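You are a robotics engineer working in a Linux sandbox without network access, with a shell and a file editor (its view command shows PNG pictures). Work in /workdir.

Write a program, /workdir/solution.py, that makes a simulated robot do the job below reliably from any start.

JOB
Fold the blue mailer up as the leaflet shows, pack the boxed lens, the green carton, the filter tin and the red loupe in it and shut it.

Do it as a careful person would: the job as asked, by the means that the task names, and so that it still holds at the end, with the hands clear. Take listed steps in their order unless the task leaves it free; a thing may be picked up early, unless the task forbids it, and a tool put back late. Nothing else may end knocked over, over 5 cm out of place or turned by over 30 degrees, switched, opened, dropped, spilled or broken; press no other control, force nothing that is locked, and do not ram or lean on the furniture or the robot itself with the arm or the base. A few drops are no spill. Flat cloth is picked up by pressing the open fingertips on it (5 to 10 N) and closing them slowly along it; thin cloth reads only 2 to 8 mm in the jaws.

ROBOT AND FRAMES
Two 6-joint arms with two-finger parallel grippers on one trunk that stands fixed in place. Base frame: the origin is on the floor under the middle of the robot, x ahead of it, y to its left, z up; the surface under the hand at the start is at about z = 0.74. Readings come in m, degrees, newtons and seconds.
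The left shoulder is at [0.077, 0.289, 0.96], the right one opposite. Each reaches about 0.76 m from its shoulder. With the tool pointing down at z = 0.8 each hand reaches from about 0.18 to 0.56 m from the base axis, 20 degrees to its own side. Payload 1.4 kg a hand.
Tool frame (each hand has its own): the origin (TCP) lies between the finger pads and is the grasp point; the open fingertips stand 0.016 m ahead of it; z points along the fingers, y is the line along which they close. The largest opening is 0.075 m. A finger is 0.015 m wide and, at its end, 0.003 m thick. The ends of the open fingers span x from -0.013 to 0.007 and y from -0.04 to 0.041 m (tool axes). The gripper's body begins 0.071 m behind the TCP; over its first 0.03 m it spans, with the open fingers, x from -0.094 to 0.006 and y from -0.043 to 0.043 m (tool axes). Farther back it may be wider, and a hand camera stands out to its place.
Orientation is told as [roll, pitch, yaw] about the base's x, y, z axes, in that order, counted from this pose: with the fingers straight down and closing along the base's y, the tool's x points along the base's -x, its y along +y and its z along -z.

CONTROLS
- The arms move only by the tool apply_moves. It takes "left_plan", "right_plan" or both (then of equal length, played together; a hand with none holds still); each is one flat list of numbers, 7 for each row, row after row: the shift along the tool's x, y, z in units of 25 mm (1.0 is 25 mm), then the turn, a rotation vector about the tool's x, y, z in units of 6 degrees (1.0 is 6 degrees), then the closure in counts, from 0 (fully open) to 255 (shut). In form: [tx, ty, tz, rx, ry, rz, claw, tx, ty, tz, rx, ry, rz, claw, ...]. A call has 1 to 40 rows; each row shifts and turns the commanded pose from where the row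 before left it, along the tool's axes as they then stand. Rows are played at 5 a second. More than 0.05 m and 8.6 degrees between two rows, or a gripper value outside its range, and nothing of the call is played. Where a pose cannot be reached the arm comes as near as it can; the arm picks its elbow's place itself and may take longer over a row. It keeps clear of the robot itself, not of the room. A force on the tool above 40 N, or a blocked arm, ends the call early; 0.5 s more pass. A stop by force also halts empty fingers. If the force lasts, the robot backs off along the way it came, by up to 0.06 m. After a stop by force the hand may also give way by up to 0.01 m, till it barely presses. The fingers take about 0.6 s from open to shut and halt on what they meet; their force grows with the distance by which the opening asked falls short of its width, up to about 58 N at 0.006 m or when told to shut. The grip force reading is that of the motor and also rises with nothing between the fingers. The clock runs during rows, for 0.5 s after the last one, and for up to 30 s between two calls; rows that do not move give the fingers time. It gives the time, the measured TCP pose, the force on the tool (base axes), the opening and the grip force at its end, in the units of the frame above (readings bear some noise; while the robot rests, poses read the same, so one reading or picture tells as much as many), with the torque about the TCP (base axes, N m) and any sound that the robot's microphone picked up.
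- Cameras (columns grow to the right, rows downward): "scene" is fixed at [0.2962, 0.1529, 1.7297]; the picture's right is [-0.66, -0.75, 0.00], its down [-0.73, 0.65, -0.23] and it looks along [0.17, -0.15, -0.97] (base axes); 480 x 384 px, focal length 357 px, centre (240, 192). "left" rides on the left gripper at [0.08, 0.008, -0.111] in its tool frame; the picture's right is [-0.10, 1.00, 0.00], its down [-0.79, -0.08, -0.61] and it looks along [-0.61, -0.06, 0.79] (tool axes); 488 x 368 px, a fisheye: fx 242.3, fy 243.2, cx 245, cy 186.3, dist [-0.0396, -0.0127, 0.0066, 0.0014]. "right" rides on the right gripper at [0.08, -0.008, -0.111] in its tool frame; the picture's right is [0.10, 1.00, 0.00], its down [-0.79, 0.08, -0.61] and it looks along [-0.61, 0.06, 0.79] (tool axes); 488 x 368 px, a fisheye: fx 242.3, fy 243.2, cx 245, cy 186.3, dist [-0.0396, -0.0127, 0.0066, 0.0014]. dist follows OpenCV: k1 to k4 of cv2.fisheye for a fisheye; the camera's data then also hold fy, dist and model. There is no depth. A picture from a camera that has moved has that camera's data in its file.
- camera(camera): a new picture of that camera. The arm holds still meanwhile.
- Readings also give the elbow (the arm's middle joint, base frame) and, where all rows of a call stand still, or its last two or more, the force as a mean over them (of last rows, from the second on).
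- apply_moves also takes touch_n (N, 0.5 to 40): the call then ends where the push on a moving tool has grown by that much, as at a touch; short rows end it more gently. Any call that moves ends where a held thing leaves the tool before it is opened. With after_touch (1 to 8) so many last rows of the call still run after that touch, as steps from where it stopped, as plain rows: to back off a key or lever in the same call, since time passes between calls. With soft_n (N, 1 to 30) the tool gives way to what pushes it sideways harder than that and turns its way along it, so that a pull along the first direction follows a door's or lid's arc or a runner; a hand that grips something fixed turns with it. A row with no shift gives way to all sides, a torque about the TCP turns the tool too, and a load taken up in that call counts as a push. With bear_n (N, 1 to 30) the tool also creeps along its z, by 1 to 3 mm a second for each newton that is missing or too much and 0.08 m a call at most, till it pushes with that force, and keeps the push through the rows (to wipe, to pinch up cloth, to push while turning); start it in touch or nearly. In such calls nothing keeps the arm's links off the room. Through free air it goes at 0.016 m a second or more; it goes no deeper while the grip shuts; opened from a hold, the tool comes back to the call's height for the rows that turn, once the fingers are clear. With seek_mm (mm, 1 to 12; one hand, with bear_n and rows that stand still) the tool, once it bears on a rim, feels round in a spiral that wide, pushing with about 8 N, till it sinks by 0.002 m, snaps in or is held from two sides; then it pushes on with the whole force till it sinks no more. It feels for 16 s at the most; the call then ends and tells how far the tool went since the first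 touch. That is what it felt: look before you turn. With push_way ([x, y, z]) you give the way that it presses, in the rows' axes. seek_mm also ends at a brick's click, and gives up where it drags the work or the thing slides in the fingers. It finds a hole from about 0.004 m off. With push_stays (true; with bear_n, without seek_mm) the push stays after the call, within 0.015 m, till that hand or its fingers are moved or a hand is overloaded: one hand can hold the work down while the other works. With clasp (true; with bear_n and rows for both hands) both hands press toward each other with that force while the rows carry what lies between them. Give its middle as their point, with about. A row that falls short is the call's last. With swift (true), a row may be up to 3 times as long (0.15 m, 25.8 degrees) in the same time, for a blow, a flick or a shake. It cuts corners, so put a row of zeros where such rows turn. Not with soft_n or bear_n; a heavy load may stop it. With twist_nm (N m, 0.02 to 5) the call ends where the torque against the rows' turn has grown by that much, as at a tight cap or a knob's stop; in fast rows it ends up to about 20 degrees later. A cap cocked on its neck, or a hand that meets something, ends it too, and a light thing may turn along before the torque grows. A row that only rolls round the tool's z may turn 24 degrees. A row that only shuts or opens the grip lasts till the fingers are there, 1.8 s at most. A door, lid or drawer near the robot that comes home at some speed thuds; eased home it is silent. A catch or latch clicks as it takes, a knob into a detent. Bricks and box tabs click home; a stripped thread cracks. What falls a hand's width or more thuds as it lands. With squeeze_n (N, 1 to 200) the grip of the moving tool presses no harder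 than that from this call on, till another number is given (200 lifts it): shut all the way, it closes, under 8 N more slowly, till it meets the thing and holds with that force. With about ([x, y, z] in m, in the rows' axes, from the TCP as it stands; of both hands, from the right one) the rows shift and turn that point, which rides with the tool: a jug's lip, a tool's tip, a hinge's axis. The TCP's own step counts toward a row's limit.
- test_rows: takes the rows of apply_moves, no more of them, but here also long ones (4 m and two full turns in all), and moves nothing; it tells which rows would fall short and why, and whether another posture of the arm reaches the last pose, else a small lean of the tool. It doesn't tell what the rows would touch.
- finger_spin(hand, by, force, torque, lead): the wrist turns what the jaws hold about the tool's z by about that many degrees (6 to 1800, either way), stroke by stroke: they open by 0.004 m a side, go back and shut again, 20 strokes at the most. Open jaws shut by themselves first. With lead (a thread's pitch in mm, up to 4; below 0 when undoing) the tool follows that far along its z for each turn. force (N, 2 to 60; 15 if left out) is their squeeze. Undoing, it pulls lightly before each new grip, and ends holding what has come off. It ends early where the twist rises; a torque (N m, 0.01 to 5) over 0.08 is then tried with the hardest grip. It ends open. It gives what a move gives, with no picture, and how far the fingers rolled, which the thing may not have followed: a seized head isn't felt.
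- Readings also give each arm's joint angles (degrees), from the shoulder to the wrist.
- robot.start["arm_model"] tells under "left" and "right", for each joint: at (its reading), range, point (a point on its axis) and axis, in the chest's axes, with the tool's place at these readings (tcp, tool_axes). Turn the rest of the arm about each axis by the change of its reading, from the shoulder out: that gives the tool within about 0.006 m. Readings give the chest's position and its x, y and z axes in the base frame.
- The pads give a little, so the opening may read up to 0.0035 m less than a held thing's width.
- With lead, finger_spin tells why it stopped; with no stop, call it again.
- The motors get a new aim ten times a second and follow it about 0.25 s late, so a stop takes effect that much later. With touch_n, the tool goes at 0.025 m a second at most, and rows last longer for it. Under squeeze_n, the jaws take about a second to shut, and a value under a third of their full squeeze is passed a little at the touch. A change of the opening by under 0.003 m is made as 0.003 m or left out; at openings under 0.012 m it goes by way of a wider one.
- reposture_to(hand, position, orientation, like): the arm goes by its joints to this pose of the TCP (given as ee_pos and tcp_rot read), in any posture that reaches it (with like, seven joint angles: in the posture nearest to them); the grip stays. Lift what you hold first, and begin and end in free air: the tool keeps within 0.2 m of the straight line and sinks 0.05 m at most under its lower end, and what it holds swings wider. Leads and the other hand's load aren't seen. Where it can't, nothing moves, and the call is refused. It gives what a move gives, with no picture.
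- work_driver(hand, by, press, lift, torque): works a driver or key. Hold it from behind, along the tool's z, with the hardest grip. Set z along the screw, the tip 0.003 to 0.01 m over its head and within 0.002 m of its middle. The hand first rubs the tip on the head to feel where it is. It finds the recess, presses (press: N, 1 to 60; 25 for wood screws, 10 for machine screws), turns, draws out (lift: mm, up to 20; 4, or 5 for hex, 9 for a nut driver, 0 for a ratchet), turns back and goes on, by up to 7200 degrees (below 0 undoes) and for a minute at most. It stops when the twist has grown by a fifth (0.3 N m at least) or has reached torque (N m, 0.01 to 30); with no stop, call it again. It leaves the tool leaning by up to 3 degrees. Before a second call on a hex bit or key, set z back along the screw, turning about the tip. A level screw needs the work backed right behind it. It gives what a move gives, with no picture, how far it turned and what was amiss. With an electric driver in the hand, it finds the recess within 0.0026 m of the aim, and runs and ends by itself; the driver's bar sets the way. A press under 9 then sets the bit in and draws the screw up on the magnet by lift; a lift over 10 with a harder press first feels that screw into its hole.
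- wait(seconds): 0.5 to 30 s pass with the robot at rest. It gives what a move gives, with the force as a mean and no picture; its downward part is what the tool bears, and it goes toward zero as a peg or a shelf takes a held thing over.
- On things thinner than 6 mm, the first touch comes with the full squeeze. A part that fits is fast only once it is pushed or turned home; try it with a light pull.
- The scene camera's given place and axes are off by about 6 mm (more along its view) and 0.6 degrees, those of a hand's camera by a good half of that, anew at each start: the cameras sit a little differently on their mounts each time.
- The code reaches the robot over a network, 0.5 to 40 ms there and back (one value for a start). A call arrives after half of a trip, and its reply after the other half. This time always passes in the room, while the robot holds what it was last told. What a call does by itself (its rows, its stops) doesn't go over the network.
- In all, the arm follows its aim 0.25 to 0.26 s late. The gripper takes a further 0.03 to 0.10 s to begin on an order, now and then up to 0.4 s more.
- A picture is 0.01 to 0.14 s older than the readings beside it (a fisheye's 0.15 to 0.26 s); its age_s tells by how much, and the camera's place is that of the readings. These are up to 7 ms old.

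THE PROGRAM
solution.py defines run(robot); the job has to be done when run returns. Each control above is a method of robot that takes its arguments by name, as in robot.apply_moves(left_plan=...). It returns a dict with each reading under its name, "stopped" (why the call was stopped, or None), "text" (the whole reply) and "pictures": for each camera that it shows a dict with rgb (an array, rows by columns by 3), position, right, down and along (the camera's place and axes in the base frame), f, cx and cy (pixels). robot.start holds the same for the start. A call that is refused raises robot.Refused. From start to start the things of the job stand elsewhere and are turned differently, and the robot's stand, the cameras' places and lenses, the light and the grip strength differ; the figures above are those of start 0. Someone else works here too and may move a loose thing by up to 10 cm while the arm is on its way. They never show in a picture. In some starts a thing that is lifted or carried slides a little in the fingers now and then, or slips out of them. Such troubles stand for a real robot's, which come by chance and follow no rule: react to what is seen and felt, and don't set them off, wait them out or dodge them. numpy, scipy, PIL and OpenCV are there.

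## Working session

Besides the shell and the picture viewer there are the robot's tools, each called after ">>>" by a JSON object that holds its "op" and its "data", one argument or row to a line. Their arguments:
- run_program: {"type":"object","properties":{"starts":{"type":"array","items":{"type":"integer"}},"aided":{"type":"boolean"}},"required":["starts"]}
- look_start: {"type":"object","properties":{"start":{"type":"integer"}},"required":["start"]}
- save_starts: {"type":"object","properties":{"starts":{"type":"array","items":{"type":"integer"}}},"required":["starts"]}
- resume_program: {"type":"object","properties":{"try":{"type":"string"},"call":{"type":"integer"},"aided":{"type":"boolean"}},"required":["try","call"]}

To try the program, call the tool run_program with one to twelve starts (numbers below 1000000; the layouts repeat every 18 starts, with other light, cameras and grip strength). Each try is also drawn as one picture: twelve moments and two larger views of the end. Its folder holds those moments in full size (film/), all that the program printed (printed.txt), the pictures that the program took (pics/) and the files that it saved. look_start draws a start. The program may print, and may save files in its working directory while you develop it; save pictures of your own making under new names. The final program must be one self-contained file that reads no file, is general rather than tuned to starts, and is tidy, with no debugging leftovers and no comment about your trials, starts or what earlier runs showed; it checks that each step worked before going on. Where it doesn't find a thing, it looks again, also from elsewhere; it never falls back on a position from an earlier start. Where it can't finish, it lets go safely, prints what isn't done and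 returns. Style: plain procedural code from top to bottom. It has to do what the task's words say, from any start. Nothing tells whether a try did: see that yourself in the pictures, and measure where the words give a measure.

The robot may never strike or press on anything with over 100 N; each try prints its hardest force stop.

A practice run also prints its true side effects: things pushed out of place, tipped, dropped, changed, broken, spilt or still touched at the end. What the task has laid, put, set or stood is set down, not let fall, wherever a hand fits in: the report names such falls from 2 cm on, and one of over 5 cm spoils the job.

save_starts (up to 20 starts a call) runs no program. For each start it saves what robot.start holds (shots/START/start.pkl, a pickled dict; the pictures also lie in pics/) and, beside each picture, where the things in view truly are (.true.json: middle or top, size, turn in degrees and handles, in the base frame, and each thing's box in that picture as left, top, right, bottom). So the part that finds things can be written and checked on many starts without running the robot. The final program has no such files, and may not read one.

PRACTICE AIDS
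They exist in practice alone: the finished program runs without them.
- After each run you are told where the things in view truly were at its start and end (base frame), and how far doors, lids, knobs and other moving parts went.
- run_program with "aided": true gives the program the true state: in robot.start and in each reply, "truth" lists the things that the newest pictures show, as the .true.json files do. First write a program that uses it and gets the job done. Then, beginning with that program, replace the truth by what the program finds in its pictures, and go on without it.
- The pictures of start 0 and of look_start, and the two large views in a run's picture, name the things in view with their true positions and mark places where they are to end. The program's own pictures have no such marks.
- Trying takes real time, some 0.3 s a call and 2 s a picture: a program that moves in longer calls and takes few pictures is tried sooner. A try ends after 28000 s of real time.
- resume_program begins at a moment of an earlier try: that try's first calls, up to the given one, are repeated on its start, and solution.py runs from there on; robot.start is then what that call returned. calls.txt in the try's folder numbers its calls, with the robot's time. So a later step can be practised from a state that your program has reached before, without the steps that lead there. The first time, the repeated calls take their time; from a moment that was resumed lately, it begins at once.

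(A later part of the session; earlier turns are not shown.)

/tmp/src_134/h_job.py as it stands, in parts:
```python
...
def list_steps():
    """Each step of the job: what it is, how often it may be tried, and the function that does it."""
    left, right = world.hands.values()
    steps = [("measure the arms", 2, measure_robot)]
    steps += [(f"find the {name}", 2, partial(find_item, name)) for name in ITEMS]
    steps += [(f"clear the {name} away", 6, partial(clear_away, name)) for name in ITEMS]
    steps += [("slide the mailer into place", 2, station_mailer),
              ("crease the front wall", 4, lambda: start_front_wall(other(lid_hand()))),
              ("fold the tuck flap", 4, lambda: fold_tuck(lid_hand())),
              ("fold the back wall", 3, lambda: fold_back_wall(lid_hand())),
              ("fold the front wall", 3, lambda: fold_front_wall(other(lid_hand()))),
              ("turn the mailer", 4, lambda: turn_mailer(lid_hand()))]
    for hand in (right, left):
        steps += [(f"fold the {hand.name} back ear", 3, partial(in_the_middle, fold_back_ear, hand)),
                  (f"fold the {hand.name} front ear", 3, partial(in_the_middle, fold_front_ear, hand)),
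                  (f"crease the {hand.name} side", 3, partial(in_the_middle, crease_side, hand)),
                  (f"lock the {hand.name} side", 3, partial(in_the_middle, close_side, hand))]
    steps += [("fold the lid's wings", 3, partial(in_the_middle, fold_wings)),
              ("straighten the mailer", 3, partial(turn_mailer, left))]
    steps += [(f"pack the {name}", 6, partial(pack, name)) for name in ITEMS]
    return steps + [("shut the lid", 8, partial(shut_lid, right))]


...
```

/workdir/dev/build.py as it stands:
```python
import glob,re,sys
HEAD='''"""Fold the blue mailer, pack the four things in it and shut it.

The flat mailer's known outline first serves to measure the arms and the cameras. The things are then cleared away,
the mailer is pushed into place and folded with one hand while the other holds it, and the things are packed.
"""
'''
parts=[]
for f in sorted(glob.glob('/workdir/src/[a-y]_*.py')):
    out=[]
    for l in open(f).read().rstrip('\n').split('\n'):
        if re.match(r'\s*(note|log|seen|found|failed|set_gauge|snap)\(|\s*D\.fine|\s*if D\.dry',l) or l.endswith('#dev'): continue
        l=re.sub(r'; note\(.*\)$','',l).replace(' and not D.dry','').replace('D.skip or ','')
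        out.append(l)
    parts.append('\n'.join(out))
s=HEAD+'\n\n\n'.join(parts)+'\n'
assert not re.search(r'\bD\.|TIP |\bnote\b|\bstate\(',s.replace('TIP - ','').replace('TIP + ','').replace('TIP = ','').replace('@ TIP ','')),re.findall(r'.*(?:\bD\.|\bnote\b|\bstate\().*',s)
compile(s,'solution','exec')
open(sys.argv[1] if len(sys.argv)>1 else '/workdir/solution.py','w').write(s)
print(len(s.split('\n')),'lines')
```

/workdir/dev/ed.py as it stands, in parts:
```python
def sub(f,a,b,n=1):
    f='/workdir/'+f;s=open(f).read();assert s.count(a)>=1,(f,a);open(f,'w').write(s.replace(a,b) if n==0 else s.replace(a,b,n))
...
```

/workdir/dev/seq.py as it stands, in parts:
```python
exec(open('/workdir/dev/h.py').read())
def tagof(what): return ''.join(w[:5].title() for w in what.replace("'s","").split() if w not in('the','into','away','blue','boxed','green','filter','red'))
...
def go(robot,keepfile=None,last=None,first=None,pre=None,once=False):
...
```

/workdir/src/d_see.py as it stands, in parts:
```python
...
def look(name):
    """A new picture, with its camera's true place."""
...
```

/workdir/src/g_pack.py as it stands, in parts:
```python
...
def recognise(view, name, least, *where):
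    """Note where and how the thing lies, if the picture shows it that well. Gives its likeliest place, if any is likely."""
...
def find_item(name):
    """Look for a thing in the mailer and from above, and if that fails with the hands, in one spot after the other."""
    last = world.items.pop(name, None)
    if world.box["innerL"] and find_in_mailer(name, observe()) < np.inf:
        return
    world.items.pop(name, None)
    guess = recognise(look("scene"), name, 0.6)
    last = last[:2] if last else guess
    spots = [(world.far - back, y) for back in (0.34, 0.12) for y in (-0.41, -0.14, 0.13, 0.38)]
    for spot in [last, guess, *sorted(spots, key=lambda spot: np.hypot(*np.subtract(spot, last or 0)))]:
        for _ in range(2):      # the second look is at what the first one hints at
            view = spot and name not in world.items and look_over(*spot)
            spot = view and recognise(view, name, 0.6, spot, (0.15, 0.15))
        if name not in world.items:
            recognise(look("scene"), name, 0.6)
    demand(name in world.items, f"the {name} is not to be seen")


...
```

```bash
cd /workdir; grep -h "TIP\|ODD" runs/138_start129/log.txt | sed 's/TIP //; s/  */ /g; s/\[ /[/g' | sed -n '/keep MeasuArms/,$p' | cut -c1-125 | head -60; sed -n 136,200p src/g_pack.py
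```

```text
== keep MeasuArms call 153 X=401 Y=35 yaw=-69
found (52, 36, 27) boxed lens 0.35 [0.481 0.28 293. ] err 0 3 4
found (52, 36, 27) boxed lens 0.80 [0.48 0.277 289. ] err -0 -1 -0
== keep FindLens call 156 
found (56, 34, 22) green carton 0.87 [0.353 0.282 27. ] err -3 -10 6
== keep FindCarto call 157 
found (45, 45, 20) filter tin 0.94 [0.356 -0.224 0. ] err 5 8 0
== keep FindTin call 158 
found (38, 38, 28) red loupe 0.47 [0.658 -0.088 0. ] err -1 2 0
found (38, 38, 28) red loupe 0.82 [0.657 -0.091 0. ] err -2 -2 0
== keep FindLoupe call 162 
park boxed lens 65.51852220807729 left 289 0 [0.45 0.4 0.741] 0 -30
found close boxed lens 0.01 [0.49 0.258 205. ] err -70 -38 -84
retry ClearLens call 165: the boxed lens is no longer where it was | demand:30 < demand:10 < pick:112 < park:202 < clear_away
seen 1.00 n0 x-0.3 y-1.8 yaw+0.2
found (52, 36, 27) boxed lens 0.34 [0.559 0.299 288. ] err -1 2 -1
found (52, 36, 27) boxed lens 0.63 [0.559 0.296 288. ] err -0 -1 -1
park boxed lens 63.0 left 288 45 [0.51 0.4 0.741] 0 -30
found close boxed lens 0.90 [0.559 0.298 290. ] err -0 1 1
179 l grip [199 241 5] F [1 1 2] g35 o1 
180 l lifted [207 238 52] F [0 0 0] g35 o1 
== keep ClearLens call 184 
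park green carton 42.72073027823069 left 297 15 [0.39 0.4 0.741] 0 -60
found close green carton 0.98 [0.355 0.29 21. ] err -0 -2 -0
188 l grip [262 45 5] F [0 0 2] g55 o1 
189 l lifted [271 47 57] F [0 0 0] g52 o1 
ODD 190 stopped in row 1 (left hand): the held thing left the tool; the commanded pose is now the measured one
retry ClearCarto call 190: the left arm was stopped: stopped in row 1 (left hand): the held thing left the tool; the commande
seen 0.99 n0 x-1.2 y-2.3 yaw+0.1
found (56, 34, 22) green carton 0.88 [0.351 0.288 47. ] err -1 -11 26
park green carton 36.06135521314151 left 317 15 [0.39 0.4 0.741] 0 -60
found close green carton 0.97 [0.352 0.297 21. ] err 0 -2 -0
retry ClearCarto call 201: the green carton is no longer where it was | demand:30 < demand:10 < pick:112 < park:202 < clear_a
seen 1.00 n0 x-0.7 y-3.7 yaw+0.1
found (56, 34, 22) green carton 0.88 [0.35 0.287 47. ] err -1 -12 26
park green carton 36.38942344854432 left 317 30 [0.39 0.4 0.741] 0 -60
found close green carton 0.97 [0.351 0.297 21. ] err -0 -2 -0
retry ClearCarto call 211: the green carton is no longer where it was | demand:30 < demand:10 < pick:112 < park:202 < clear_a
seen 1.00 n0 x-0.8 y-2.4 yaw+0.2
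found (56, 34, 22) green carton 0.88 [0.35 0.288 47. ] err -1 -11 26
park green carton 33.78815847323257 left 317 45 [0.39 0.4 0.741] 0 30
found close green carton 0.96 [0.352 0.297 21. ] err 0 -2 -0
retry ClearCarto call 221: the green carton is no longer where it was | demand:30 < demand:10 < pick:112 < park:202 < clear_a
seen 1.00 n0 x-0.5 y-1.4 yaw+0.1
found (56, 34, 22) green carton 0.88 [0.351 0.288 47. ] err -1 -11 26
park green carton 32.69306096885079 left 317 0 [0.39 0.4 0.741] 0 30
found close green carton 0.97 [0.352 0.297 21. ] err 0 -2 -0
retry ClearCarto call 231: the green carton is no longer where it was | demand:30 < demand:10 < pick:112 < park:202 < clear_a
seen 1.00 n0 x-0.2 y-1.6 yaw+0.1
found (56, 34, 22) green carton 0.88 [0.35 0.287 47. ] err -1 -12 26
park green carton 31.444527597469445 left 317 15 [0.39 0.4 0.741] 0 -60
found close green carton 0.98 [0.352 0.297 21. ] err 1 -2 -0
retry ClearCarto call 241: the green carton is no longer where it was | demand:30 < demand:10 < pick:112 < park:202 < clear_a
seen 1.00 n0 x-0.7 y-1.4 yaw+0.1
FAIL ClearCarto
def pitch_for(place):
    """The pitch at which the hand gets to a place in the mailer between the front wall and the tuck flap."""
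    return np.interp(place[1], (-21, 27), (23, 44))


def way_into_mailer(hand, place, gap):
    """Marks that lead under the tuck flap and between the wings to a place in the mailer."""
    u, v, pitch = hand.side * place[0], place[1] - 2, pitch_for(place)
    descent = ((-27, 105, 50), (-23, 49, 49), (-15, 29, (49 + pitch) / 2), (11, 14, pitch + 2))
    way = [(min(back, v - 6), z, lean) for back, z, lean in descent]
    return [mark(hand, (u, back, z), (0, lean, -u / 4), gap) for back, z, lean in [*way, (v, 10, pitch)]]


def set_in_place(hand, name, marks):
    """Lead a thing through the marks to its place in the mailer, let it go and come out."""
    glide(hand, *marks, step=8)
    note(hand, 'set')
    check_grip(hand, name)
    demand(fingertip(hand)[2] < 12 + pitch_for(ITEMS[name].place) / 4, f"the {name} does not get down into the mailer")
    hand.load = None
    glide(hand, *[shifted(hand, gap=read_gap(hand) + 8)] * 4, squeeze_n=200)
    come_out(hand)
    note(hand, 'out')
    rest(hand)


def lower_into_mailer(hand, name):
    marks = way_into_mailer(hand, ITEMS[name].place, 0)
    travel(hand, marks[0])
    check_grip(hand, name)
    hand.way_out = marks[::-1]
    set_in_place(hand, name, marks[1:])


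def shift_in_mailer(name, place):
    """Take a thing that has fallen into the mailer to its place there."""
    shape, hand = world.shapes[name], world.hands[1 if place[0] > 0 else -1]
    cos, sin = np.abs(polar(1, 0 if shape.round else world.items[name][2] - world.box["yaw"]))
    gap = min(shape.size[0] * cos + shape.size[1] * sin + 14, OPEN)
    marks = way_into_mailer(hand, np.clip(place, (-42, -30), (42, 30)), gap)
    rest(other(hand))
    travel(hand, marks[0])
    hand.way_out = marks[::-1]
    glide(hand, *marks[1:])
    glide(hand, *[shifted(hand, gap=0)] * 8, squeeze_n=GRIP)
    note(hand, 'regrip')
    check_grip(hand, name)
    marks = way_into_mailer(hand, ITEMS[name].place, 0)
    hand.way_out = marks[::-1]
    set_in_place(hand, name, [shifted(hand, (0, 0, 6)), *marks[-2:]])


def park(name):
    """Stand a thing at the side of the table, turned so that it can be packed from there."""
    plans, places = [], np.linspace(max(0.39, world.far - 0.36), 0.57, 4)
    for room, hand, heading, pitch in grasps(name, (0, 15, 30, 45, 55, -15, -30), (0, 90, 180, 270))[:3]:
        turn = 0 if world.shapes[name].round else wrap(heading - world.items[name][2], 180)
        around = obstacles(hand, name)
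        for x, facing, flip, tilt in itertools.product(places, range(-60, 91, 30), (1, -1), (0, 12) if pitch < 0 else (0,)):
            put, take = (own_frame(hand, x, 0.4 * hand.side, facing + extra) for extra in (turn * flip, 0))
            rooms = [ease(hand, way_in(hand, frame, lean, OPEN), around)
                     for frame, lean in ((put, pitch + tilt), (take, pitch_for(ITEMS[name].place)))]
            rooms.append(4000 * (around[1].query(put[0] + 0.01 * Z)[0] - 0.04))
            plans.append((min(room, *rooms) + min(*rooms, 70) / 4 - tilt / 2, hand, heading, pitch, put, tilt, facing))
    _, hand, heading, pitch, put, tilt, facing = max(plans, key=lambda plan: plan[0])
```

```bash
cd /workdir && python3 - <<'E'
import sys
sys.path.insert(0,'/workdir/dev')
from ed import *
sub('src/g_pack.py','''    guess = recognise(look("scene"), name, 0.6)
''','''    guess = recognise(look("scene"), name, 0.6 if world.troubled < 2 else np.inf)      # when tries keep failing, look from closer
''')
sub('src/h_job.py','(f"clear the {name} away", 6,','(f"clear the {name} away", 8,')
sub('src/h_job.py','(f"pack the {name}", 6,','(f"pack the {name}", 8,')
E
sed -n 201,262p src/g_pack.py; grep -h "== keep" runs/138_start129/log.txt | tail -1
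cat > solution.py <<'E'
exec(open('/workdir/dev/seq.py').read())
def run(robot): go(robot,('138_start129','ClearLens'))
E
```

```text
    log('TIP', 'park', name, _, hand.name, heading, pitch, put[0], tilt, facing)
    pick(hand, name, heading, pitch)
    put_down(hand, put, pitch + tilt)
    world.items[name] = (*put[0][:2], facing)
    rest(hand)


def clear_away(name):
    """Take a thing out of the work place, if it stands there."""
    if world.troubled:
        find_item(name)
    place = world.items[name][:2]
    if abs(place[1]) < 0.34 or cKDTree(card_points(world.box)[:, :2]).query(place)[0] < 0.07:
        park(name)


def pack(name):
    """Put a thing in its place in the mailer, and see that it lies there."""
    if not in_place(3):
        turn_mailer(world.hands[1])
    if world.troubled:
        find_item(name)
    place, pitches = in_mailer(world.items[name]), [pitch_for(ITEMS[name].place)]
    if place is None:
        if grasps(name, pitches, (0, 180))[0][0] < 8:
            park(name)
        _, hand, heading, pitch = grasps(name, pitches, (0, 180))[0]
        log('TIP', name, _, hand.name, heading, pitch)
        pick(hand, name, heading, pitch)
        lower_into_mailer(hand, name)
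    elif world.troubled < 5:
        shift_in_mailer(name, place)
    if D.dry: return world.packed.append(name), world.items.pop(name)
    off = find_in_mailer(name, observe(lid=2))
    log('TIP off slot', round(min(off, 999)))
    demand(off < 12 + 4 * world.troubled, f"the {name} does not lie in its place")
    world.packed.append(name)
    del world.items[name]


def astride(hand, lid, tuck, lean, gap, on_lid=3.3, on_tuck=2):
    """One fingertip on the lid and one on the tuck flap, to both sides of their crease."""
    (along, out), (down, front) = (np.array([polar(1, angle + 90), polar(1, angle)]) for angle in (lid, lid + tuck))
    back = np.linalg.solve(np.c_[along, down], 2 * (out - front) - polar(gap, lean))[0]
    v, z = 59 + (115 - back) * along + 2 * out
    return mark(hand, (0, v, z), (90, 35, -lean), gap, 1, (0, *(-on_lid * out - on_tuck * front)))


def over_lid(hand, v, z, lean, gap=70, load=0):
    return mark(hand, (0, v, z), (90, 35, -lean), gap, 1, (0, 0, -load))


def lid_angle(hand):
    """How far the lid is down. Seen from the side, a raised lid hides more of the table behind it than a shut one."""
    def outline(lid):
        return paint(view.votes.shape, card_loops(view, dict(world.box, lid=lid, tuck=100 if lid > 60 else 80)))

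    travel(hand, mark(hand, (150, -20, 115), (90, 20, 0), OPEN))
    view = look(hand.name)
    corners = np.array([(world.far - back, y, TABLE) for back, y in ((0.44, -0.1), (0, -0.1), (0, 0.45), (0.44, 0.45))])
    table = paint(view.votes.shape, [project(view, np.vstack(np.linspace(corners, np.roll(corners, 1, 0), 12, axis=1)))])
    shut = outline(91)
TIP == keep ClearLens call 184 
```

>>> {"op": "resume_program", "data": {
  "try": "138_start129",
  "call": 184,
  "aided": true
}}

```text
start 129: the program ran to its end; ended at 2096 s after 682 calls; force stops 0; side effects: none; picture: runs/139_start129/film.png
truly, at the start (base frame, m): blue mailer middle [0.401, 0.036, 0.741], turned -69.0 degrees; boxed lens middle [0.477, 0.282, 0.753], turned -70.0 degrees; blue mailer inside top [0.405, 0.037, 0.743], turned -69.0 degrees; green carton middle [0.352, 0.294, 0.751], turned 22.0 degrees; filter tin middle [0.354, -0.229, 0.75], turned 145.0 degrees; red loupe middle [0.66, -0.083, 0.754], turned -6.0 degrees; blue mailer front wall middle [0.319, 0.005, 0.741], turned to 0.0 degrees (shut 90.0, open 0.0); blue mailer right front ear middle [0.361, -0.104, 0.741], turned to -0.0 degrees (shut 90.0, open 0.0); blue mailer left front ear middle [0.279, 0.113, 0.741], turned to -0.0 degrees (shut 90.0, open 0.0); blue mailer right outer wall middle [0.444, -0.079, 0.741], turned to -0.0 degrees (shut 90.0, open 0.0); blue mailer right wall top middle [0.456, -0.109, 0.741], turned to 0.0 degrees (shut 90.0, open 0.0); blue mailer right inner wall middle [0.467, -0.139, 0.741], turned to 0.0 degrees (shut 90.0, open 0.0); blue mailer left outer wall middle [0.357, 0.15, 0.741], turned to -0.0 degrees (shut 90.0, open 0.0); blue mailer back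 wall middle [0.483, 0.067, 0.741], turned to -0.0 degrees (shut 90.0, open 0.0); blue mailer left wall top middle [0.346, 0.18, 0.741], turned to 0.0 degrees (shut 90.0, open 0.0); blue mailer right back ear middle [0.523, -0.042, 0.741], turned to 0.0 degrees (shut 90.0, open 0.0)
truly, at the end (base frame, m): blue mailer middle [0.404, 0.004, 0.741], turned -89.0 degrees; boxed lens middle [0.434, 0.029, 0.756], turned -1.0 degrees; blue mailer inside top [0.408, 0.004, 0.743], turned -89.0 degrees; green carton middle [0.432, -0.021, 0.754], turned 179.0 degrees; filter tin middle [0.377, 0.03, 0.753], turned 147.0 degrees; red loupe middle [0.379, -0.026, 0.757], turned -65.0 degrees; blue mailer right wall top middle [0.406, -0.086, 0.8], turned to 86.7 degrees (shut 90.0, open 0.0); blue mailer left wall top middle [0.403, 0.094, 0.8], turned to 89.2 degrees (shut 90.0, open 0.0); blue mailer right outer wall middle [0.406, -0.09, 0.771], turned to 89.5 degrees (shut 90.0, open 0.0); blue mailer left outer wall middle [0.403, 0.097, 0.771], turned to 89.5 degrees (shut 90.0, open 0.0); blue mailer right inner wall middle [0.406, -0.082, 0.771], turned to 92.6 degrees (shut 90.0, open 0.0); blue mailer left inner wall middle [0.403, 0.09, 0.771], turned to 90.1 degrees (shut 90.0, open 0.0); blue mailer right lid wing middle [0.405, -0.073, 0.776], turned to 103.1 degrees (shut 90.0, open 0.0); blue mailer left lid wing middle [0.403, 0.081, 0.776], turned to 103.3 degrees (shut 90.0, open 0.0); blue mailer front wall middle [0.345, 0.003, 0.77], turned to 89.3 degrees (shut 90.0, open 0.0); blue mailer tuck flap middle [0.35, 0.003, 0.77], turned to 94.5 degrees (shut 90.0, open 0.0)
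truly, parts that move: blue mailer front wall turns from 90 (shut) to 0 (open) degrees: 0 at the start, 0 to 152.3 on the way, 89.3 at the end; blue mailer right front ear turns from 90 (shut) to 0 (open) degrees: -0 at the start, -44.5 to 170.5 on the way, 89.5 at the end; blue mailer left front ear turns from 90 (shut) to 0 (open) degrees: -0 at the start, -44.5 to 169.7 on the way, 89.5 at the end; blue mailer right outer wall turns from 90 (shut) to 0 (open) degrees: -0 at the start, -0 to 90.7 on the way, 89.5 at the end; blue mailer right wall top turns from 90 (shut) to 0 (open) degrees: 0 at the start, -0.1 to 98.7 on the way, 86.7 at the end; blue mailer right inner wall turns from 90 (shut) to 0 (open) degrees: 0 at the start, 0 to 111 on the way, 92.6 at the end; blue mailer left outer wall turns from 90 (shut) to 0 (open) degrees: -0 at the start, -0.4 to 90.7 on the way, 89.5 at the end; blue mailer back wall turns from 90 (shut) to 0 (open) degrees: -0 at the start, -0.1 to 134.3 on the way, 91.3 at the end
Trying to clear the green carton away: the left arm was stopped: stopped in row 7 (left hand): the held thing left the tool; the commanded pose is now the measured one.
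```

```bash
cd /workdir && python3 dev/build.py && python3 dev/lint.py && cp solution.py dev/solution_140.py && rm -rf /tmp/src_140 && cp -r src /tmp/src_140 && diff dev/solution_134.py solution.py | grep -c '^>'
```

```text
2006 lines
attrs never read set()
longest line 139 over 140: 0
['"""Push the flat mailer to where both arms can fold it. A push that did not help is not tried again.', '"""Each step of the job: what it is, how often it may be tried, and the function that does it."""']
15
```

>>> {"op": "run_program", "data": {
  "starts": [162,163,164,165,166,167,168,169,170,171,172,173]
}}

```text
start 162: the program ran to its end; ended at 2112 s after 813 calls; force stops 0; side effects: none; picture: runs/140_start162/film.png
truly, at the start (base frame, m): blue mailer middle [0.554, -0.024, 0.741], turned 78.0 degrees; boxed lens middle [0.384, 0.222, 0.753], turned -65.0 degrees; blue mailer inside top [0.55, -0.023, 0.743], turned 78.0 degrees; green carton middle [0.519, 0.338, 0.751], turned 26.0 degrees; filter tin middle [0.403, -0.342, 0.75], turned 164.0 degrees; red loupe middle [0.544, -0.312, 0.754], turned -17.0 degrees; blue mailer right lid wing middle [0.402, 0.113, 0.741], turned to 0.0 degrees (shut 90.0, open 0.0)
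truly, at the end (base frame, m): blue mailer middle [0.399, -0.003, 0.741], turned -94.0 degrees; blue mailer left wall top middle [0.406, 0.087, 0.8], turned to 89.9 degrees (shut 90.0, open 0.0); blue mailer right wall top middle [0.392, -0.093, 0.8], turned to 84.4 degrees (shut 90.0, open 0.0); blue mailer left outer wall middle [0.406, 0.09, 0.771], turned to 89.5 degrees (shut 90.0, open 0.0); blue mailer left inner wall middle [0.406, 0.083, 0.771], turned to 89.4 degrees (shut 90.0, open 0.0); blue mailer right outer wall middle [0.392, -0.096, 0.771], turned to 89.5 degrees (shut 90.0, open 0.0); blue mailer left lid wing middle [0.405, 0.075, 0.776], turned to 99.9 degrees (shut 90.0, open 0.0); blue mailer front wall middle [0.34, 0.002, 0.77], turned to 89.5 degrees (shut 90.0, open 0.0); blue mailer tuck flap middle [0.346, 0.001, 0.769], turned to 95.8 degrees (shut 90.0, open 0.0); blue mailer lid middle [0.399, -0.003, 0.797], turned to 91.3 degrees (shut 90.0, open 0.0)
truly, parts that move: blue mailer right lid wing turns from 90 (shut) to 0 (open) degrees: 0 at the start, 0 to 172 on the way, 103.1 at the end; blue mailer right back ear turns from 90 (shut) to 0 (open) degrees: 0 at the start, -0.2 to 168.5 on the way, 89.5 at the end; blue mailer tuck flap turns from 90 (shut) to 0 (open) degrees: -0 at the start, -0 to 172 on the way, 95.8 at the end; blue mailer right inner wall turns from 90 (shut) to 0 (open) degrees: 0 at the start, 0 to 111 on the way, 94.9 at the end; blue mailer lid turns from 90 (shut) to 0 (open) degrees: -0 at the start, -1.5 to 91.5 on the way, 91.3 at the end; blue mailer right wall top turns from 90 (shut) to 0 (open) degrees: 0 at the start, 0 to 98.6 on the way, 84.4 at the end; blue mailer right outer wall turns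 from 90 (shut) to 0 (open) degrees: -0 at the start, -0 to 91 on the way, 89.5 at the end; blue mailer back wall turns from 90 (shut) to 0 (open) degrees: -0 at the start, -0 to 134.2 on the way, 91.2 at the end
Trying to shut the lid: the lid has sprung up.
The mailer is folded, packed and shut.

start 163: the program ran to its end; ended at 2025 s after 865 calls; force stops 0; side effects: none; picture: runs/140_start163/film.png
truly, at the start (base frame, m): blue mailer middle [0.426, 0.044, 0.741], turned 145.0 degrees; boxed lens middle [0.304, 0.465, 0.753], turned 174.0 degrees; blue mailer inside top [0.424, 0.041, 0.743], turned 145.0 degrees; green carton middle [0.387, 0.293, 0.751], turned -65.0 degrees; filter tin middle [0.238, -0.251, 0.75], turned 77.0 degrees; red loupe middle [0.368, -0.317, 0.754], turned 46.0 degrees; blue mailer lid middle [0.325, -0.098, 0.741], turned to -0.0 degrees (shut 90.0, open 0.0); blue mailer right front ear middle [0.382, 0.182, 0.741], turned to -0.0 degrees (shut 90.0, open 0.0); blue mailer right outer wall middle [0.326, 0.115, 0.741], turned to -0.0 degrees (shut 90.0, open 0.0); blue mailer right wall top middle [0.3, 0.134, 0.741], turned to 0.0 degrees (shut 90.0, open 0.0); blue mailer back wall middle [0.375, -0.028, 0.741], turned to -0.0 degrees (shut 90.0, open 0.0); blue mailer tuck flap middle [0.277, -0.165, 0.741], turned to -0.0 degrees (shut 90.0, open 0.0); blue mailer right inner wall middle [0.274, 0.152, 0.741], turned to 0.0 degrees (shut 90.0, open 0.0); blue mailer right lid wing middle [0.24, -0.039, 0.741], turned to 0.0 degrees (shut 90.0, open 0.0); blue mailer left lid wing middle [0.408, -0.159, 0.741], turned to 0.0 degrees (shut 90.0, open 0.0); blue mailer right back ear middle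 [0.281, 0.041, 0.741], turned to 0.0 degrees (shut 90.0, open 0.0)
truly, at the end (base frame, m): blue mailer middle [0.403, -0.009, 0.741], turned -93.0 degrees; boxed lens middle [0.435, 0.015, 0.756], turned 176.0 degrees; blue mailer inside top [0.407, -0.009, 0.743], turned -93.0 degrees; green carton middle [0.429, -0.036, 0.754], turned -6.0 degrees; filter tin middle [0.384, 0.021, 0.753], turned -84.0 degrees; red loupe middle [0.375, -0.037, 0.757], turned 126.0 degrees; blue mailer right wall top middle [0.397, -0.099, 0.8], turned to 84.5 degrees (shut 90.0, open 0.0); blue mailer left wall top middle [0.408, 0.081, 0.8], turned to 84.0 degrees (shut 90.0, open 0.0); blue mailer right outer wall middle [0.397, -0.102, 0.771], turned to 89.5 degrees (shut 90.0, open 0.0); blue mailer right inner wall middle [0.398, -0.095, 0.772], turned to 94.7 degrees (shut 90.0, open 0.0); blue mailer left outer wall middle [0.409, 0.084, 0.771], turned to 89.5 degrees (shut 90.0, open 0.0); blue mailer right lid wing middle [0.398, -0.086, 0.776], turned to 103.1 degrees (shut 90.0, open 0.0); blue mailer left inner wall middle [0.408, 0.077, 0.772], turned to 95.2 degrees (shut 90.0, open 0.0); blue mailer left lid wing middle [0.408, 0.068, 0.776], turned to 103.3 degrees (shut 90.0, open 0.0); blue mailer lid middle [0.403, -0.009, 0.797], turned to 91.2 degrees (shut 90.0, open 0.0); blue mailer front wall middle [0.344, -0.005, 0.77], turned to 89.4 degrees (shut 90.0, open 0.0)
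truly, parts that move: blue mailer lid turns from 90 (shut) to 0 (open) degrees: -0 at the start, -1.2 to 91.4 on the way, 91.2 at the end; blue mailer right front ear turns from 90 (shut) to 0 (open) degrees: -0 at the start, -78.4 to 170.3 on the way, 89.5 at the end; blue mailer right outer wall turns from 90 (shut) to 0 (open) degrees: -0 at the start, -0 to 90.7 on the way, 89.5 at the end; blue mailer right wall top turns from 90 (shut) to 0 (open) degrees: 0 at the start, 0 to 99.1 on the way, 84.5 at the end; blue mailer back wall turns from 90 (shut) to 0 (open) degrees: -0 at the start, -0.1 to 133.1 on the way, 91.2 at the end; blue mailer tuck flap turns from 90 (shut) to 0 (open) degrees: -0 at the start, -0 to 172 on the way, 95.8 at the end; blue mailer right inner wall turns from 90 (shut) to 0 (open) degrees: 0 at the start, 0 to 109.8 on the way, 94.7 at the end; blue mailer right lid wing turns from 90 (shut) to 0 (open) degrees: 0 at the start, -0.6 to 172 on the way, 103.1 at the end
Trying to clear the red loupe away: the red loupe is no longer where it was.
Trying to fold the tuck flap: the right arm fell short of a pose.
The mailer is folded, packed and shut.

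start 164: the program ran to its end; ended at 1935 s after 817 calls; force stops 0; side effects: none; picture: runs/140_start164/film.png
truly, at the start (base frame, m): blue mailer middle [0.338, -0.044, 0.741], turned -125.0 degrees; boxed lens middle [0.407, 0.303, 0.753], turned 112.0 degrees; blue mailer inside top [0.341, -0.046, 0.743], turned -125.0 degrees; green carton middle [0.207, 0.219, 0.751], turned -23.0 degrees; filter tin middle [0.294, -0.278, 0.75], turned -35.0 degrees; red loupe middle [0.27, -0.458, 0.754], turned -85.0 degrees; blue mailer right back ear middle [0.341, -0.189, 0.741], turned to 0.0 degrees (shut 90.0, open 0.0); blue mailer right lid wing middle [0.421, -0.23, 0.741], turned to 0.0 degrees (shut 90.0, open 0.0); blue mailer front wall middle [0.266, 0.007, 0.741], turned to 0.0 degrees (shut 90.0, open 0.0); blue mailer right wall top middle [0.248, -0.17, 0.741], turned to 0.0 degrees (shut 90.0, open 0.0); blue mailer right inner wall middle [0.23, -0.196, 0.741], turned to 0.0 degrees (shut 90.0, open 0.0); blue mailer right outer wall middle [0.267, -0.144, 0.741], turned to -0.0 degrees (shut 90.0, open 0.0); blue mailer left front ear middle [0.335, 0.101, 0.741], turned to -0.0 degrees (shut 90.0, open 0.0); blue mailer lid middle [0.48, -0.145, 0.741], turned to -0.0 degrees (shut 90.0, open 0.0); blue mailer back wall middle [0.41, -0.095, 0.741], turned to -0.0 degrees (shut 90.0, open 0.0); blue mailer left outer wall middle [0.409, 0.056, 0.741], turned to -0.0 degrees (shut 90.0, open 0.0)
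truly, at the end (base frame, m): blue mailer middle [0.398, 0.001, 0.741], turned -92.0 degrees; boxed lens middle [0.427, 0.025, 0.756], turned 176.0 degrees; blue mailer inside top [0.402, 0.001, 0.743], turned -92.0 degrees; green carton middle [0.424, -0.027, 0.754], turned -4.0 degrees; filter tin middle [0.374, 0.028, 0.753], turned -170.0 degrees; red loupe middle [0.372, -0.03, 0.757], turned 36.0 degrees; blue mailer left wall top middle [0.4, 0.091, 0.8], turned to 89.5 degrees (shut 90.0, open 0.0); blue mailer right wall top middle [0.395, -0.089, 0.8], turned to 89.5 degrees (shut 90.0, open 0.0); blue mailer left outer wall middle [0.401, 0.095, 0.771], turned to 89.5 degrees (shut 90.0, open 0.0); blue mailer right outer wall middle [0.395, -0.092, 0.771], turned to 89.5 degrees (shut 90.0, open 0.0); blue mailer left inner wall middle [0.4, 0.088, 0.771], turned to 89.8 degrees (shut 90.0, open 0.0); blue mailer right inner wall middle [0.395, -0.085, 0.771], turned to 89.8 degrees (shut 90.0, open 0.0); blue mailer left lid wing middle [0.4, 0.078, 0.776], turned to 103.3 degrees (shut 90.0, open 0.0); blue mailer right lid wing middle [0.395, -0.076, 0.776], turned to 103.2 degrees (shut 90.0, open 0.0); blue mailer front wall middle [0.338, 0.003, 0.77], turned to 89.4 degrees (shut 90.0, open 0.0); blue mailer tuck flap middle [0.345, 0.003, 0.769], turned to 95.9 degrees (shut 90.0, open 0.0)
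truly, parts that move: blue mailer right back ear turns from 90 (shut) to 0 (open) degrees: 0 at the start, 0 to 163.3 on the way, 89.5 at the end; blue mailer right lid wing turns from 90 (shut) to 0 (open) degrees: 0 at the start, -0.7 to 172 on the way, 103.2 at the end; blue mailer front wall turns from 90 (shut) to 0 (open) degrees: 0 at the start, 0 to 161.7 on the way, 89.4 at the end; blue mailer right wall top turns from 90 (shut) to 0 (open) degrees: 0 at the start, -0.1 to 98.9 on the way, 89.5 at the end; blue mailer right inner wall turns from 90 (shut) to 0 (open) degrees: 0 at the start, -0.2 to 100 on the way, 89.8 at the end; blue mailer right outer wall turns from 90 (shut) to 0 (open) degrees: -0 at the start, -0 to 90.6 on the way, 89.5 at the end; blue mailer left front ear turns from 90 (shut) to 0 (open) degrees: -0 at the start, -78.9 to 170.9 on the way, 89.5 at the end; blue mailer lid turns from 90 (shut) to 0 (open) degrees: -0 at the start, -0.1 to 91.3 on the way, 91.2 at the end
The mailer is folded, packed and shut.

start 165: the program ran to its end; ended at 1967 s after 824 calls; force stops 0; side effects: none; picture: runs/140_start165/film.png
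truly, at the start (base frame, m): blue mailer middle [0.401, 0.036, 0.741], turned -69.0 degrees; boxed lens middle [0.477, 0.282, 0.753], turned -70.0 degrees; blue mailer inside top [0.405, 0.037, 0.743], turned -69.0 degrees; green carton middle [0.352, 0.294, 0.751], turned 22.0 degrees; filter tin middle [0.354, -0.229, 0.75], turned 145.0 degrees; red loupe middle [0.66, -0.083, 0.754], turned -6.0 degrees; blue mailer right front ear middle [0.361, -0.104, 0.741], turned to -0.0 degrees (shut 90.0, open 0.0); blue mailer front wall middle [0.319, 0.005, 0.741], turned to 0.0 degrees (shut 90.0, open 0.0); blue mailer right outer wall middle [0.444, -0.079, 0.741], turned to -0.0 degrees (shut 90.0, open 0.0); blue mailer right wall top middle [0.456, -0.109, 0.741], turned to 0.0 degrees (shut 90.0, open 0.0); blue mailer right inner wall middle [0.467, -0.139, 0.741], turned to 0.0 degrees (shut 90.0, open 0.0); blue mailer left front ear middle [0.279, 0.113, 0.741], turned to -0.0 degrees (shut 90.0, open 0.0); blue mailer right back ear middle [0.523, -0.042, 0.741], turned to 0.0 degrees (shut 90.0, open 0.0); blue mailer back wall middle [0.483, 0.067, 0.741], turned to -0.0 degrees (shut 90.0, open 0.0); blue mailer left outer wall middle [0.357, 0.15, 0.741], turned to -0.0 degrees (shut 90.0, open 0.0); blue mailer left wall top middle [0.346, 0.18, 0.741], turned to 0.0 degrees (shut 90.0, open 0.0)
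truly, at the end (base frame, m): blue mailer middle [0.416, 0.011, 0.741], turned -89.0 degrees; boxed lens middle [0.445, 0.038, 0.756], turned -1.0 degrees; blue mailer inside top [0.42, 0.011, 0.743], turned -89.0 degrees; green carton middle [0.444, -0.015, 0.754], turned 180.0 degrees; filter tin middle [0.388, 0.037, 0.753], turned -174.0 degrees; red loupe middle [0.394, -0.02, 0.757], turned -64.0 degrees; blue mailer left wall top middle [0.414, 0.101, 0.8], turned to 90.0 degrees (shut 90.0, open 0.0); blue mailer left outer wall middle [0.414, 0.105, 0.771], turned to 89.5 degrees (shut 90.0, open 0.0); blue mailer right wall top middle [0.417, -0.079, 0.8], turned to 87.9 degrees (shut 90.0, open 0.0); blue mailer left inner wall middle [0.414, 0.097, 0.771], turned to 89.3 degrees (shut 90.0, open 0.0); blue mailer right outer wall middle [0.417, -0.082, 0.771], turned to 89.5 degrees (shut 90.0, open 0.0); blue mailer left lid wing middle [0.414, 0.088, 0.777], turned to 103.2 degrees (shut 90.0, open 0.0); blue mailer right inner wall middle [0.417, -0.075, 0.771], turned to 91.4 degrees (shut 90.0, open 0.0); blue mailer right lid wing middle [0.417, -0.066, 0.777], turned to 103.1 degrees (shut 90.0, open 0.0); blue mailer front wall middle [0.356, 0.01, 0.77], turned to 89.3 degrees (shut 90.0, open 0.0); blue mailer tuck flap middle [0.362, 0.01, 0.77], turned to 94.0 degrees (shut 90.0, open 0.0)
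truly, parts that move: blue mailer right front ear turns from 90 (shut) to 0 (open) degrees: -0 at the start, -75.1 to 169.6 on the way, 89.5 at the end; blue mailer front wall turns from 90 (shut) to 0 (open) degrees: 0 at the start, -0.1 to 161.2 on the way, 89.3 at the end; blue mailer right outer wall turns from 90 (shut) to 0 (open) degrees: -0 at the start, -0 to 91 on the way, 89.5 at the end; blue mailer right wall top turns from 90 (shut) to 0 (open) degrees: 0 at the start, -0.1 to 98.1 on the way, 87.9 at the end; blue mailer right inner wall turns from 90 (shut) to 0 (open) degrees: 0 at the start, 0 to 105.1 on the way, 91.4 at the end; blue mailer left front ear turns from 90 (shut) to 0 (open) degrees: -0 at the start, -75.1 to 170.9 on the way, 89.5 at the end; blue mailer right back ear turns from 90 (shut) to 0 (open) degrees: 0 at the start, -0.2 to 172 on the way, 89.5 at the end; blue mailer back wall turns from 90 (shut) to 0 (open) degrees: -0 at the start, -0.2 to 134.2 on the way, 91.3 at the end
The mailer is folded, packed and shut.

start 166: the program ran to its end; ended at 1836 s after 792 calls; force stops 0; side effects: none; picture: runs/140_start166/film.png
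truly, at the start (base frame, m): blue mailer middle [0.368, 0.029, 0.741], turned -2.0 degrees; boxed lens middle [0.557, 0.261, 0.753], turned -4.0 degrees; blue mailer inside top [0.368, 0.033, 0.743], turned -2.0 degrees; green carton middle [0.381, 0.359, 0.751], turned -169.0 degrees; filter tin middle [0.271, -0.317, 0.75], turned -48.0 degrees; red loupe middle [0.526, -0.381, 0.754], turned -46.0 degrees; blue mailer left back ear middle [0.255, 0.12, 0.741], turned to 0.0 degrees (shut 90.0, open 0.0); blue mailer back wall middle [0.371, 0.117, 0.741], turned to -0.0 degrees (shut 90.0, open 0.0); blue mailer left lid wing middle [0.271, 0.209, 0.741], turned to 0.0 degrees (shut 90.0, open 0.0); blue mailer left outer wall middle [0.245, 0.034, 0.741], turned to -0.0 degrees (shut 90.0, open 0.0); blue mailer lid middle [0.374, 0.204, 0.741], turned to -0.0 degrees (shut 90.0, open 0.0); blue mailer left wall top middle [0.213, 0.035, 0.741], turned to -0.0 degrees (shut 90.0, open 0.0); blue mailer left front ear middle [0.248, -0.053, 0.741], turned to -0.0 degrees (shut 90.0, open 0.0); blue mailer left inner wall middle [0.181, 0.036, 0.741], turned to -0.0 degrees (shut 90.0, open 0.0); blue mailer front wall middle [0.364, -0.058, 0.741], turned to 0.0 degrees (shut 90.0, open 0.0); blue mailer right back ear middle [0.487, 0.111, 0.741], turned to 0.0 degrees (shut 90.0, open 0.0)
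truly, at the end (base frame, m): blue mailer middle [0.392, 0.013, 0.741], turned -87.0 degrees; boxed lens middle [0.418, 0.042, 0.756], turned 1.0 degrees; blue mailer inside top [0.396, 0.013, 0.743], turned -87.0 degrees; green carton middle [0.421, -0.01, 0.754], turned 2.0 degrees; filter tin middle [0.367, 0.039, 0.753], turned -29.0 degrees; red loupe middle [0.369, -0.018, 0.757], turned 55.0 degrees; blue mailer left wall top middle [0.387, 0.103, 0.8], turned to 88.3 degrees (shut 90.0, open 0.0); blue mailer right wall top middle [0.396, -0.077, 0.8], turned to 84.4 degrees (shut 90.0, open 0.0); blue mailer left outer wall middle [0.387, 0.107, 0.771], turned to 89.5 degrees (shut 90.0, open 0.0); blue mailer left inner wall middle [0.387, 0.099, 0.771], turned to 91.0 degrees (shut 90.0, open 0.0); blue mailer right outer wall middle [0.396, -0.08, 0.771], turned to 89.5 degrees (shut 90.0, open 0.0); blue mailer left lid wing middle [0.387, 0.09, 0.776], turned to 103.3 degrees (shut 90.0, open 0.0); blue mailer right inner wall middle [0.396, -0.073, 0.772], turned to 94.9 degrees (shut 90.0, open 0.0); blue mailer right lid wing middle [0.396, -0.064, 0.776], turned to 103.1 degrees (shut 90.0, open 0.0); blue mailer lid middle [0.392, 0.013, 0.797], turned to 91.2 degrees (shut 90.0, open 0.0); blue mailer front wall middle [0.332, 0.01, 0.77], turned to 89.4 degrees (shut 90.0, open 0.0)
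truly, parts that move: blue mailer left back ear turns from 90 (shut) to 0 (open) degrees: 0 at the start, -0.1 to 172 on the way, 89.5 at the end; blue mailer back wall turns from 90 (shut) to 0 (open) degrees: -0 at the start, -0.1 to 133.6 on the way, 91.2 at the end; blue mailer left lid wing turns from 90 (shut) to 0 (open) degrees: 0 at the start, -0.2 to 172 on the way, 103.3 at the end; blue mailer left outer wall turns from 90 (shut) to 0 (open) degrees: -0 at the start, -0 to 90.6 on the way, 89.5 at the end; blue mailer lid turns from 90 (shut) to 0 (open) degrees: -0 at the start, -1.4 to 91.4 on the way, 91.2 at the end; blue mailer left wall top turns from 90 (shut) to 0 (open) degrees: -0 at the start, -0.1 to 99.3 on the way, 88.3 at the end; blue mailer left front ear turns from 90 (shut) to 0 (open) degrees: -0 at the start, -71.6 to 170.8 on the way, 89.5 at the end; blue mailer left inner wall turns from 90 (shut) to 0 (open) degrees: -0 at the start, -0.2 to 110.8 on the way, 91 at the end
The mailer is folded, packed and shut.

start 167: the program ran to its end; ended at 1820 s after 764 calls; force stops 0; side effects: none; picture: runs/140_start167/film.png
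truly, at the start (base frame, m): blue mailer middle [0.414, 0.017, 0.741], turned -122.0 degrees; boxed lens middle [0.407, 0.265, 0.753], turned -54.0 degrees; blue mailer inside top [0.417, 0.015, 0.743], turned -122.0 degrees; green carton middle [0.369, 0.436, 0.751], turned -39.0 degrees; filter tin middle [0.473, -0.269, 0.75], turned -14.0 degrees; red loupe middle [0.615, -0.27, 0.754], turned 93.0 degrees; blue mailer right outer wall middle [0.349, -0.087, 0.741], turned to -0.0 degrees (shut 90.0, open 0.0); blue mailer right wall top middle [0.332, -0.114, 0.741], turned to 0.0 degrees (shut 90.0, open 0.0); blue mailer right inner wall middle [0.315, -0.141, 0.741], turned to 0.0 degrees (shut 90.0, open 0.0); blue mailer right front ear middle [0.279, -0.035, 0.741], turned to -0.0 degrees (shut 90.0, open 0.0); blue mailer right back ear middle [0.426, -0.127, 0.741], turned to 0.0 degrees (shut 90.0, open 0.0); blue mailer front wall middle [0.339, 0.064, 0.741], turned to 0.0 degrees (shut 90.0, open 0.0); blue mailer left front ear middle [0.401, 0.162, 0.741], turned to -0.0 degrees (shut 90.0, open 0.0); blue mailer back wall middle [0.489, -0.029, 0.741], turned to -0.0 degrees (shut 90.0, open 0.0); blue mailer right lid wing middle [0.508, -0.163, 0.741], turned to 0.0 degrees (shut 90.0, open 0.0); blue mailer left outer wall middle [0.478, 0.121, 0.741], turned to -0.0 degrees (shut 90.0, open 0.0)
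truly, at the end (base frame, m): blue mailer middle [0.409, 0.018, 0.741], turned -90.0 degrees; boxed lens middle [0.436, 0.043, 0.756], turned -1.0 degrees; blue mailer inside top [0.413, 0.018, 0.743], turned -90.0 degrees; green carton middle [0.438, -0.009, 0.754], turned -1.0 degrees; filter tin middle [0.381, 0.045, 0.753], turned 102.0 degrees; red loupe middle [0.383, -0.013, 0.757], turned 84.0 degrees; blue mailer left wall top middle [0.41, 0.108, 0.8], turned to 90.3 degrees (shut 90.0, open 0.0); blue mailer left outer wall middle [0.41, 0.112, 0.771], turned to 89.5 degrees (shut 90.0, open 0.0); blue mailer left inner wall middle [0.409, 0.105, 0.771], turned to 89.0 degrees (shut 90.0, open 0.0); blue mailer left lid wing middle [0.409, 0.095, 0.777], turned to 103.3 degrees (shut 90.0, open 0.0); blue mailer right wall top middle [0.409, -0.072, 0.8], turned to 89.4 degrees (shut 90.0, open 0.0); blue mailer right outer wall middle [0.409, -0.075, 0.771], turned to 89.5 degrees (shut 90.0, open 0.0); blue mailer right inner wall middle [0.409, -0.068, 0.771], turned to 89.9 degrees (shut 90.0, open 0.0); blue mailer right lid wing middle [0.409, -0.059, 0.777], turned to 103.1 degrees (shut 90.0, open 0.0); blue mailer front wall middle [0.35, 0.018, 0.77], turned to 89.3 degrees (shut 90.0, open 0.0); blue mailer tuck flap middle [0.355, 0.018, 0.77], turned to 93.4 degrees (shut 90.0, open 0.0)
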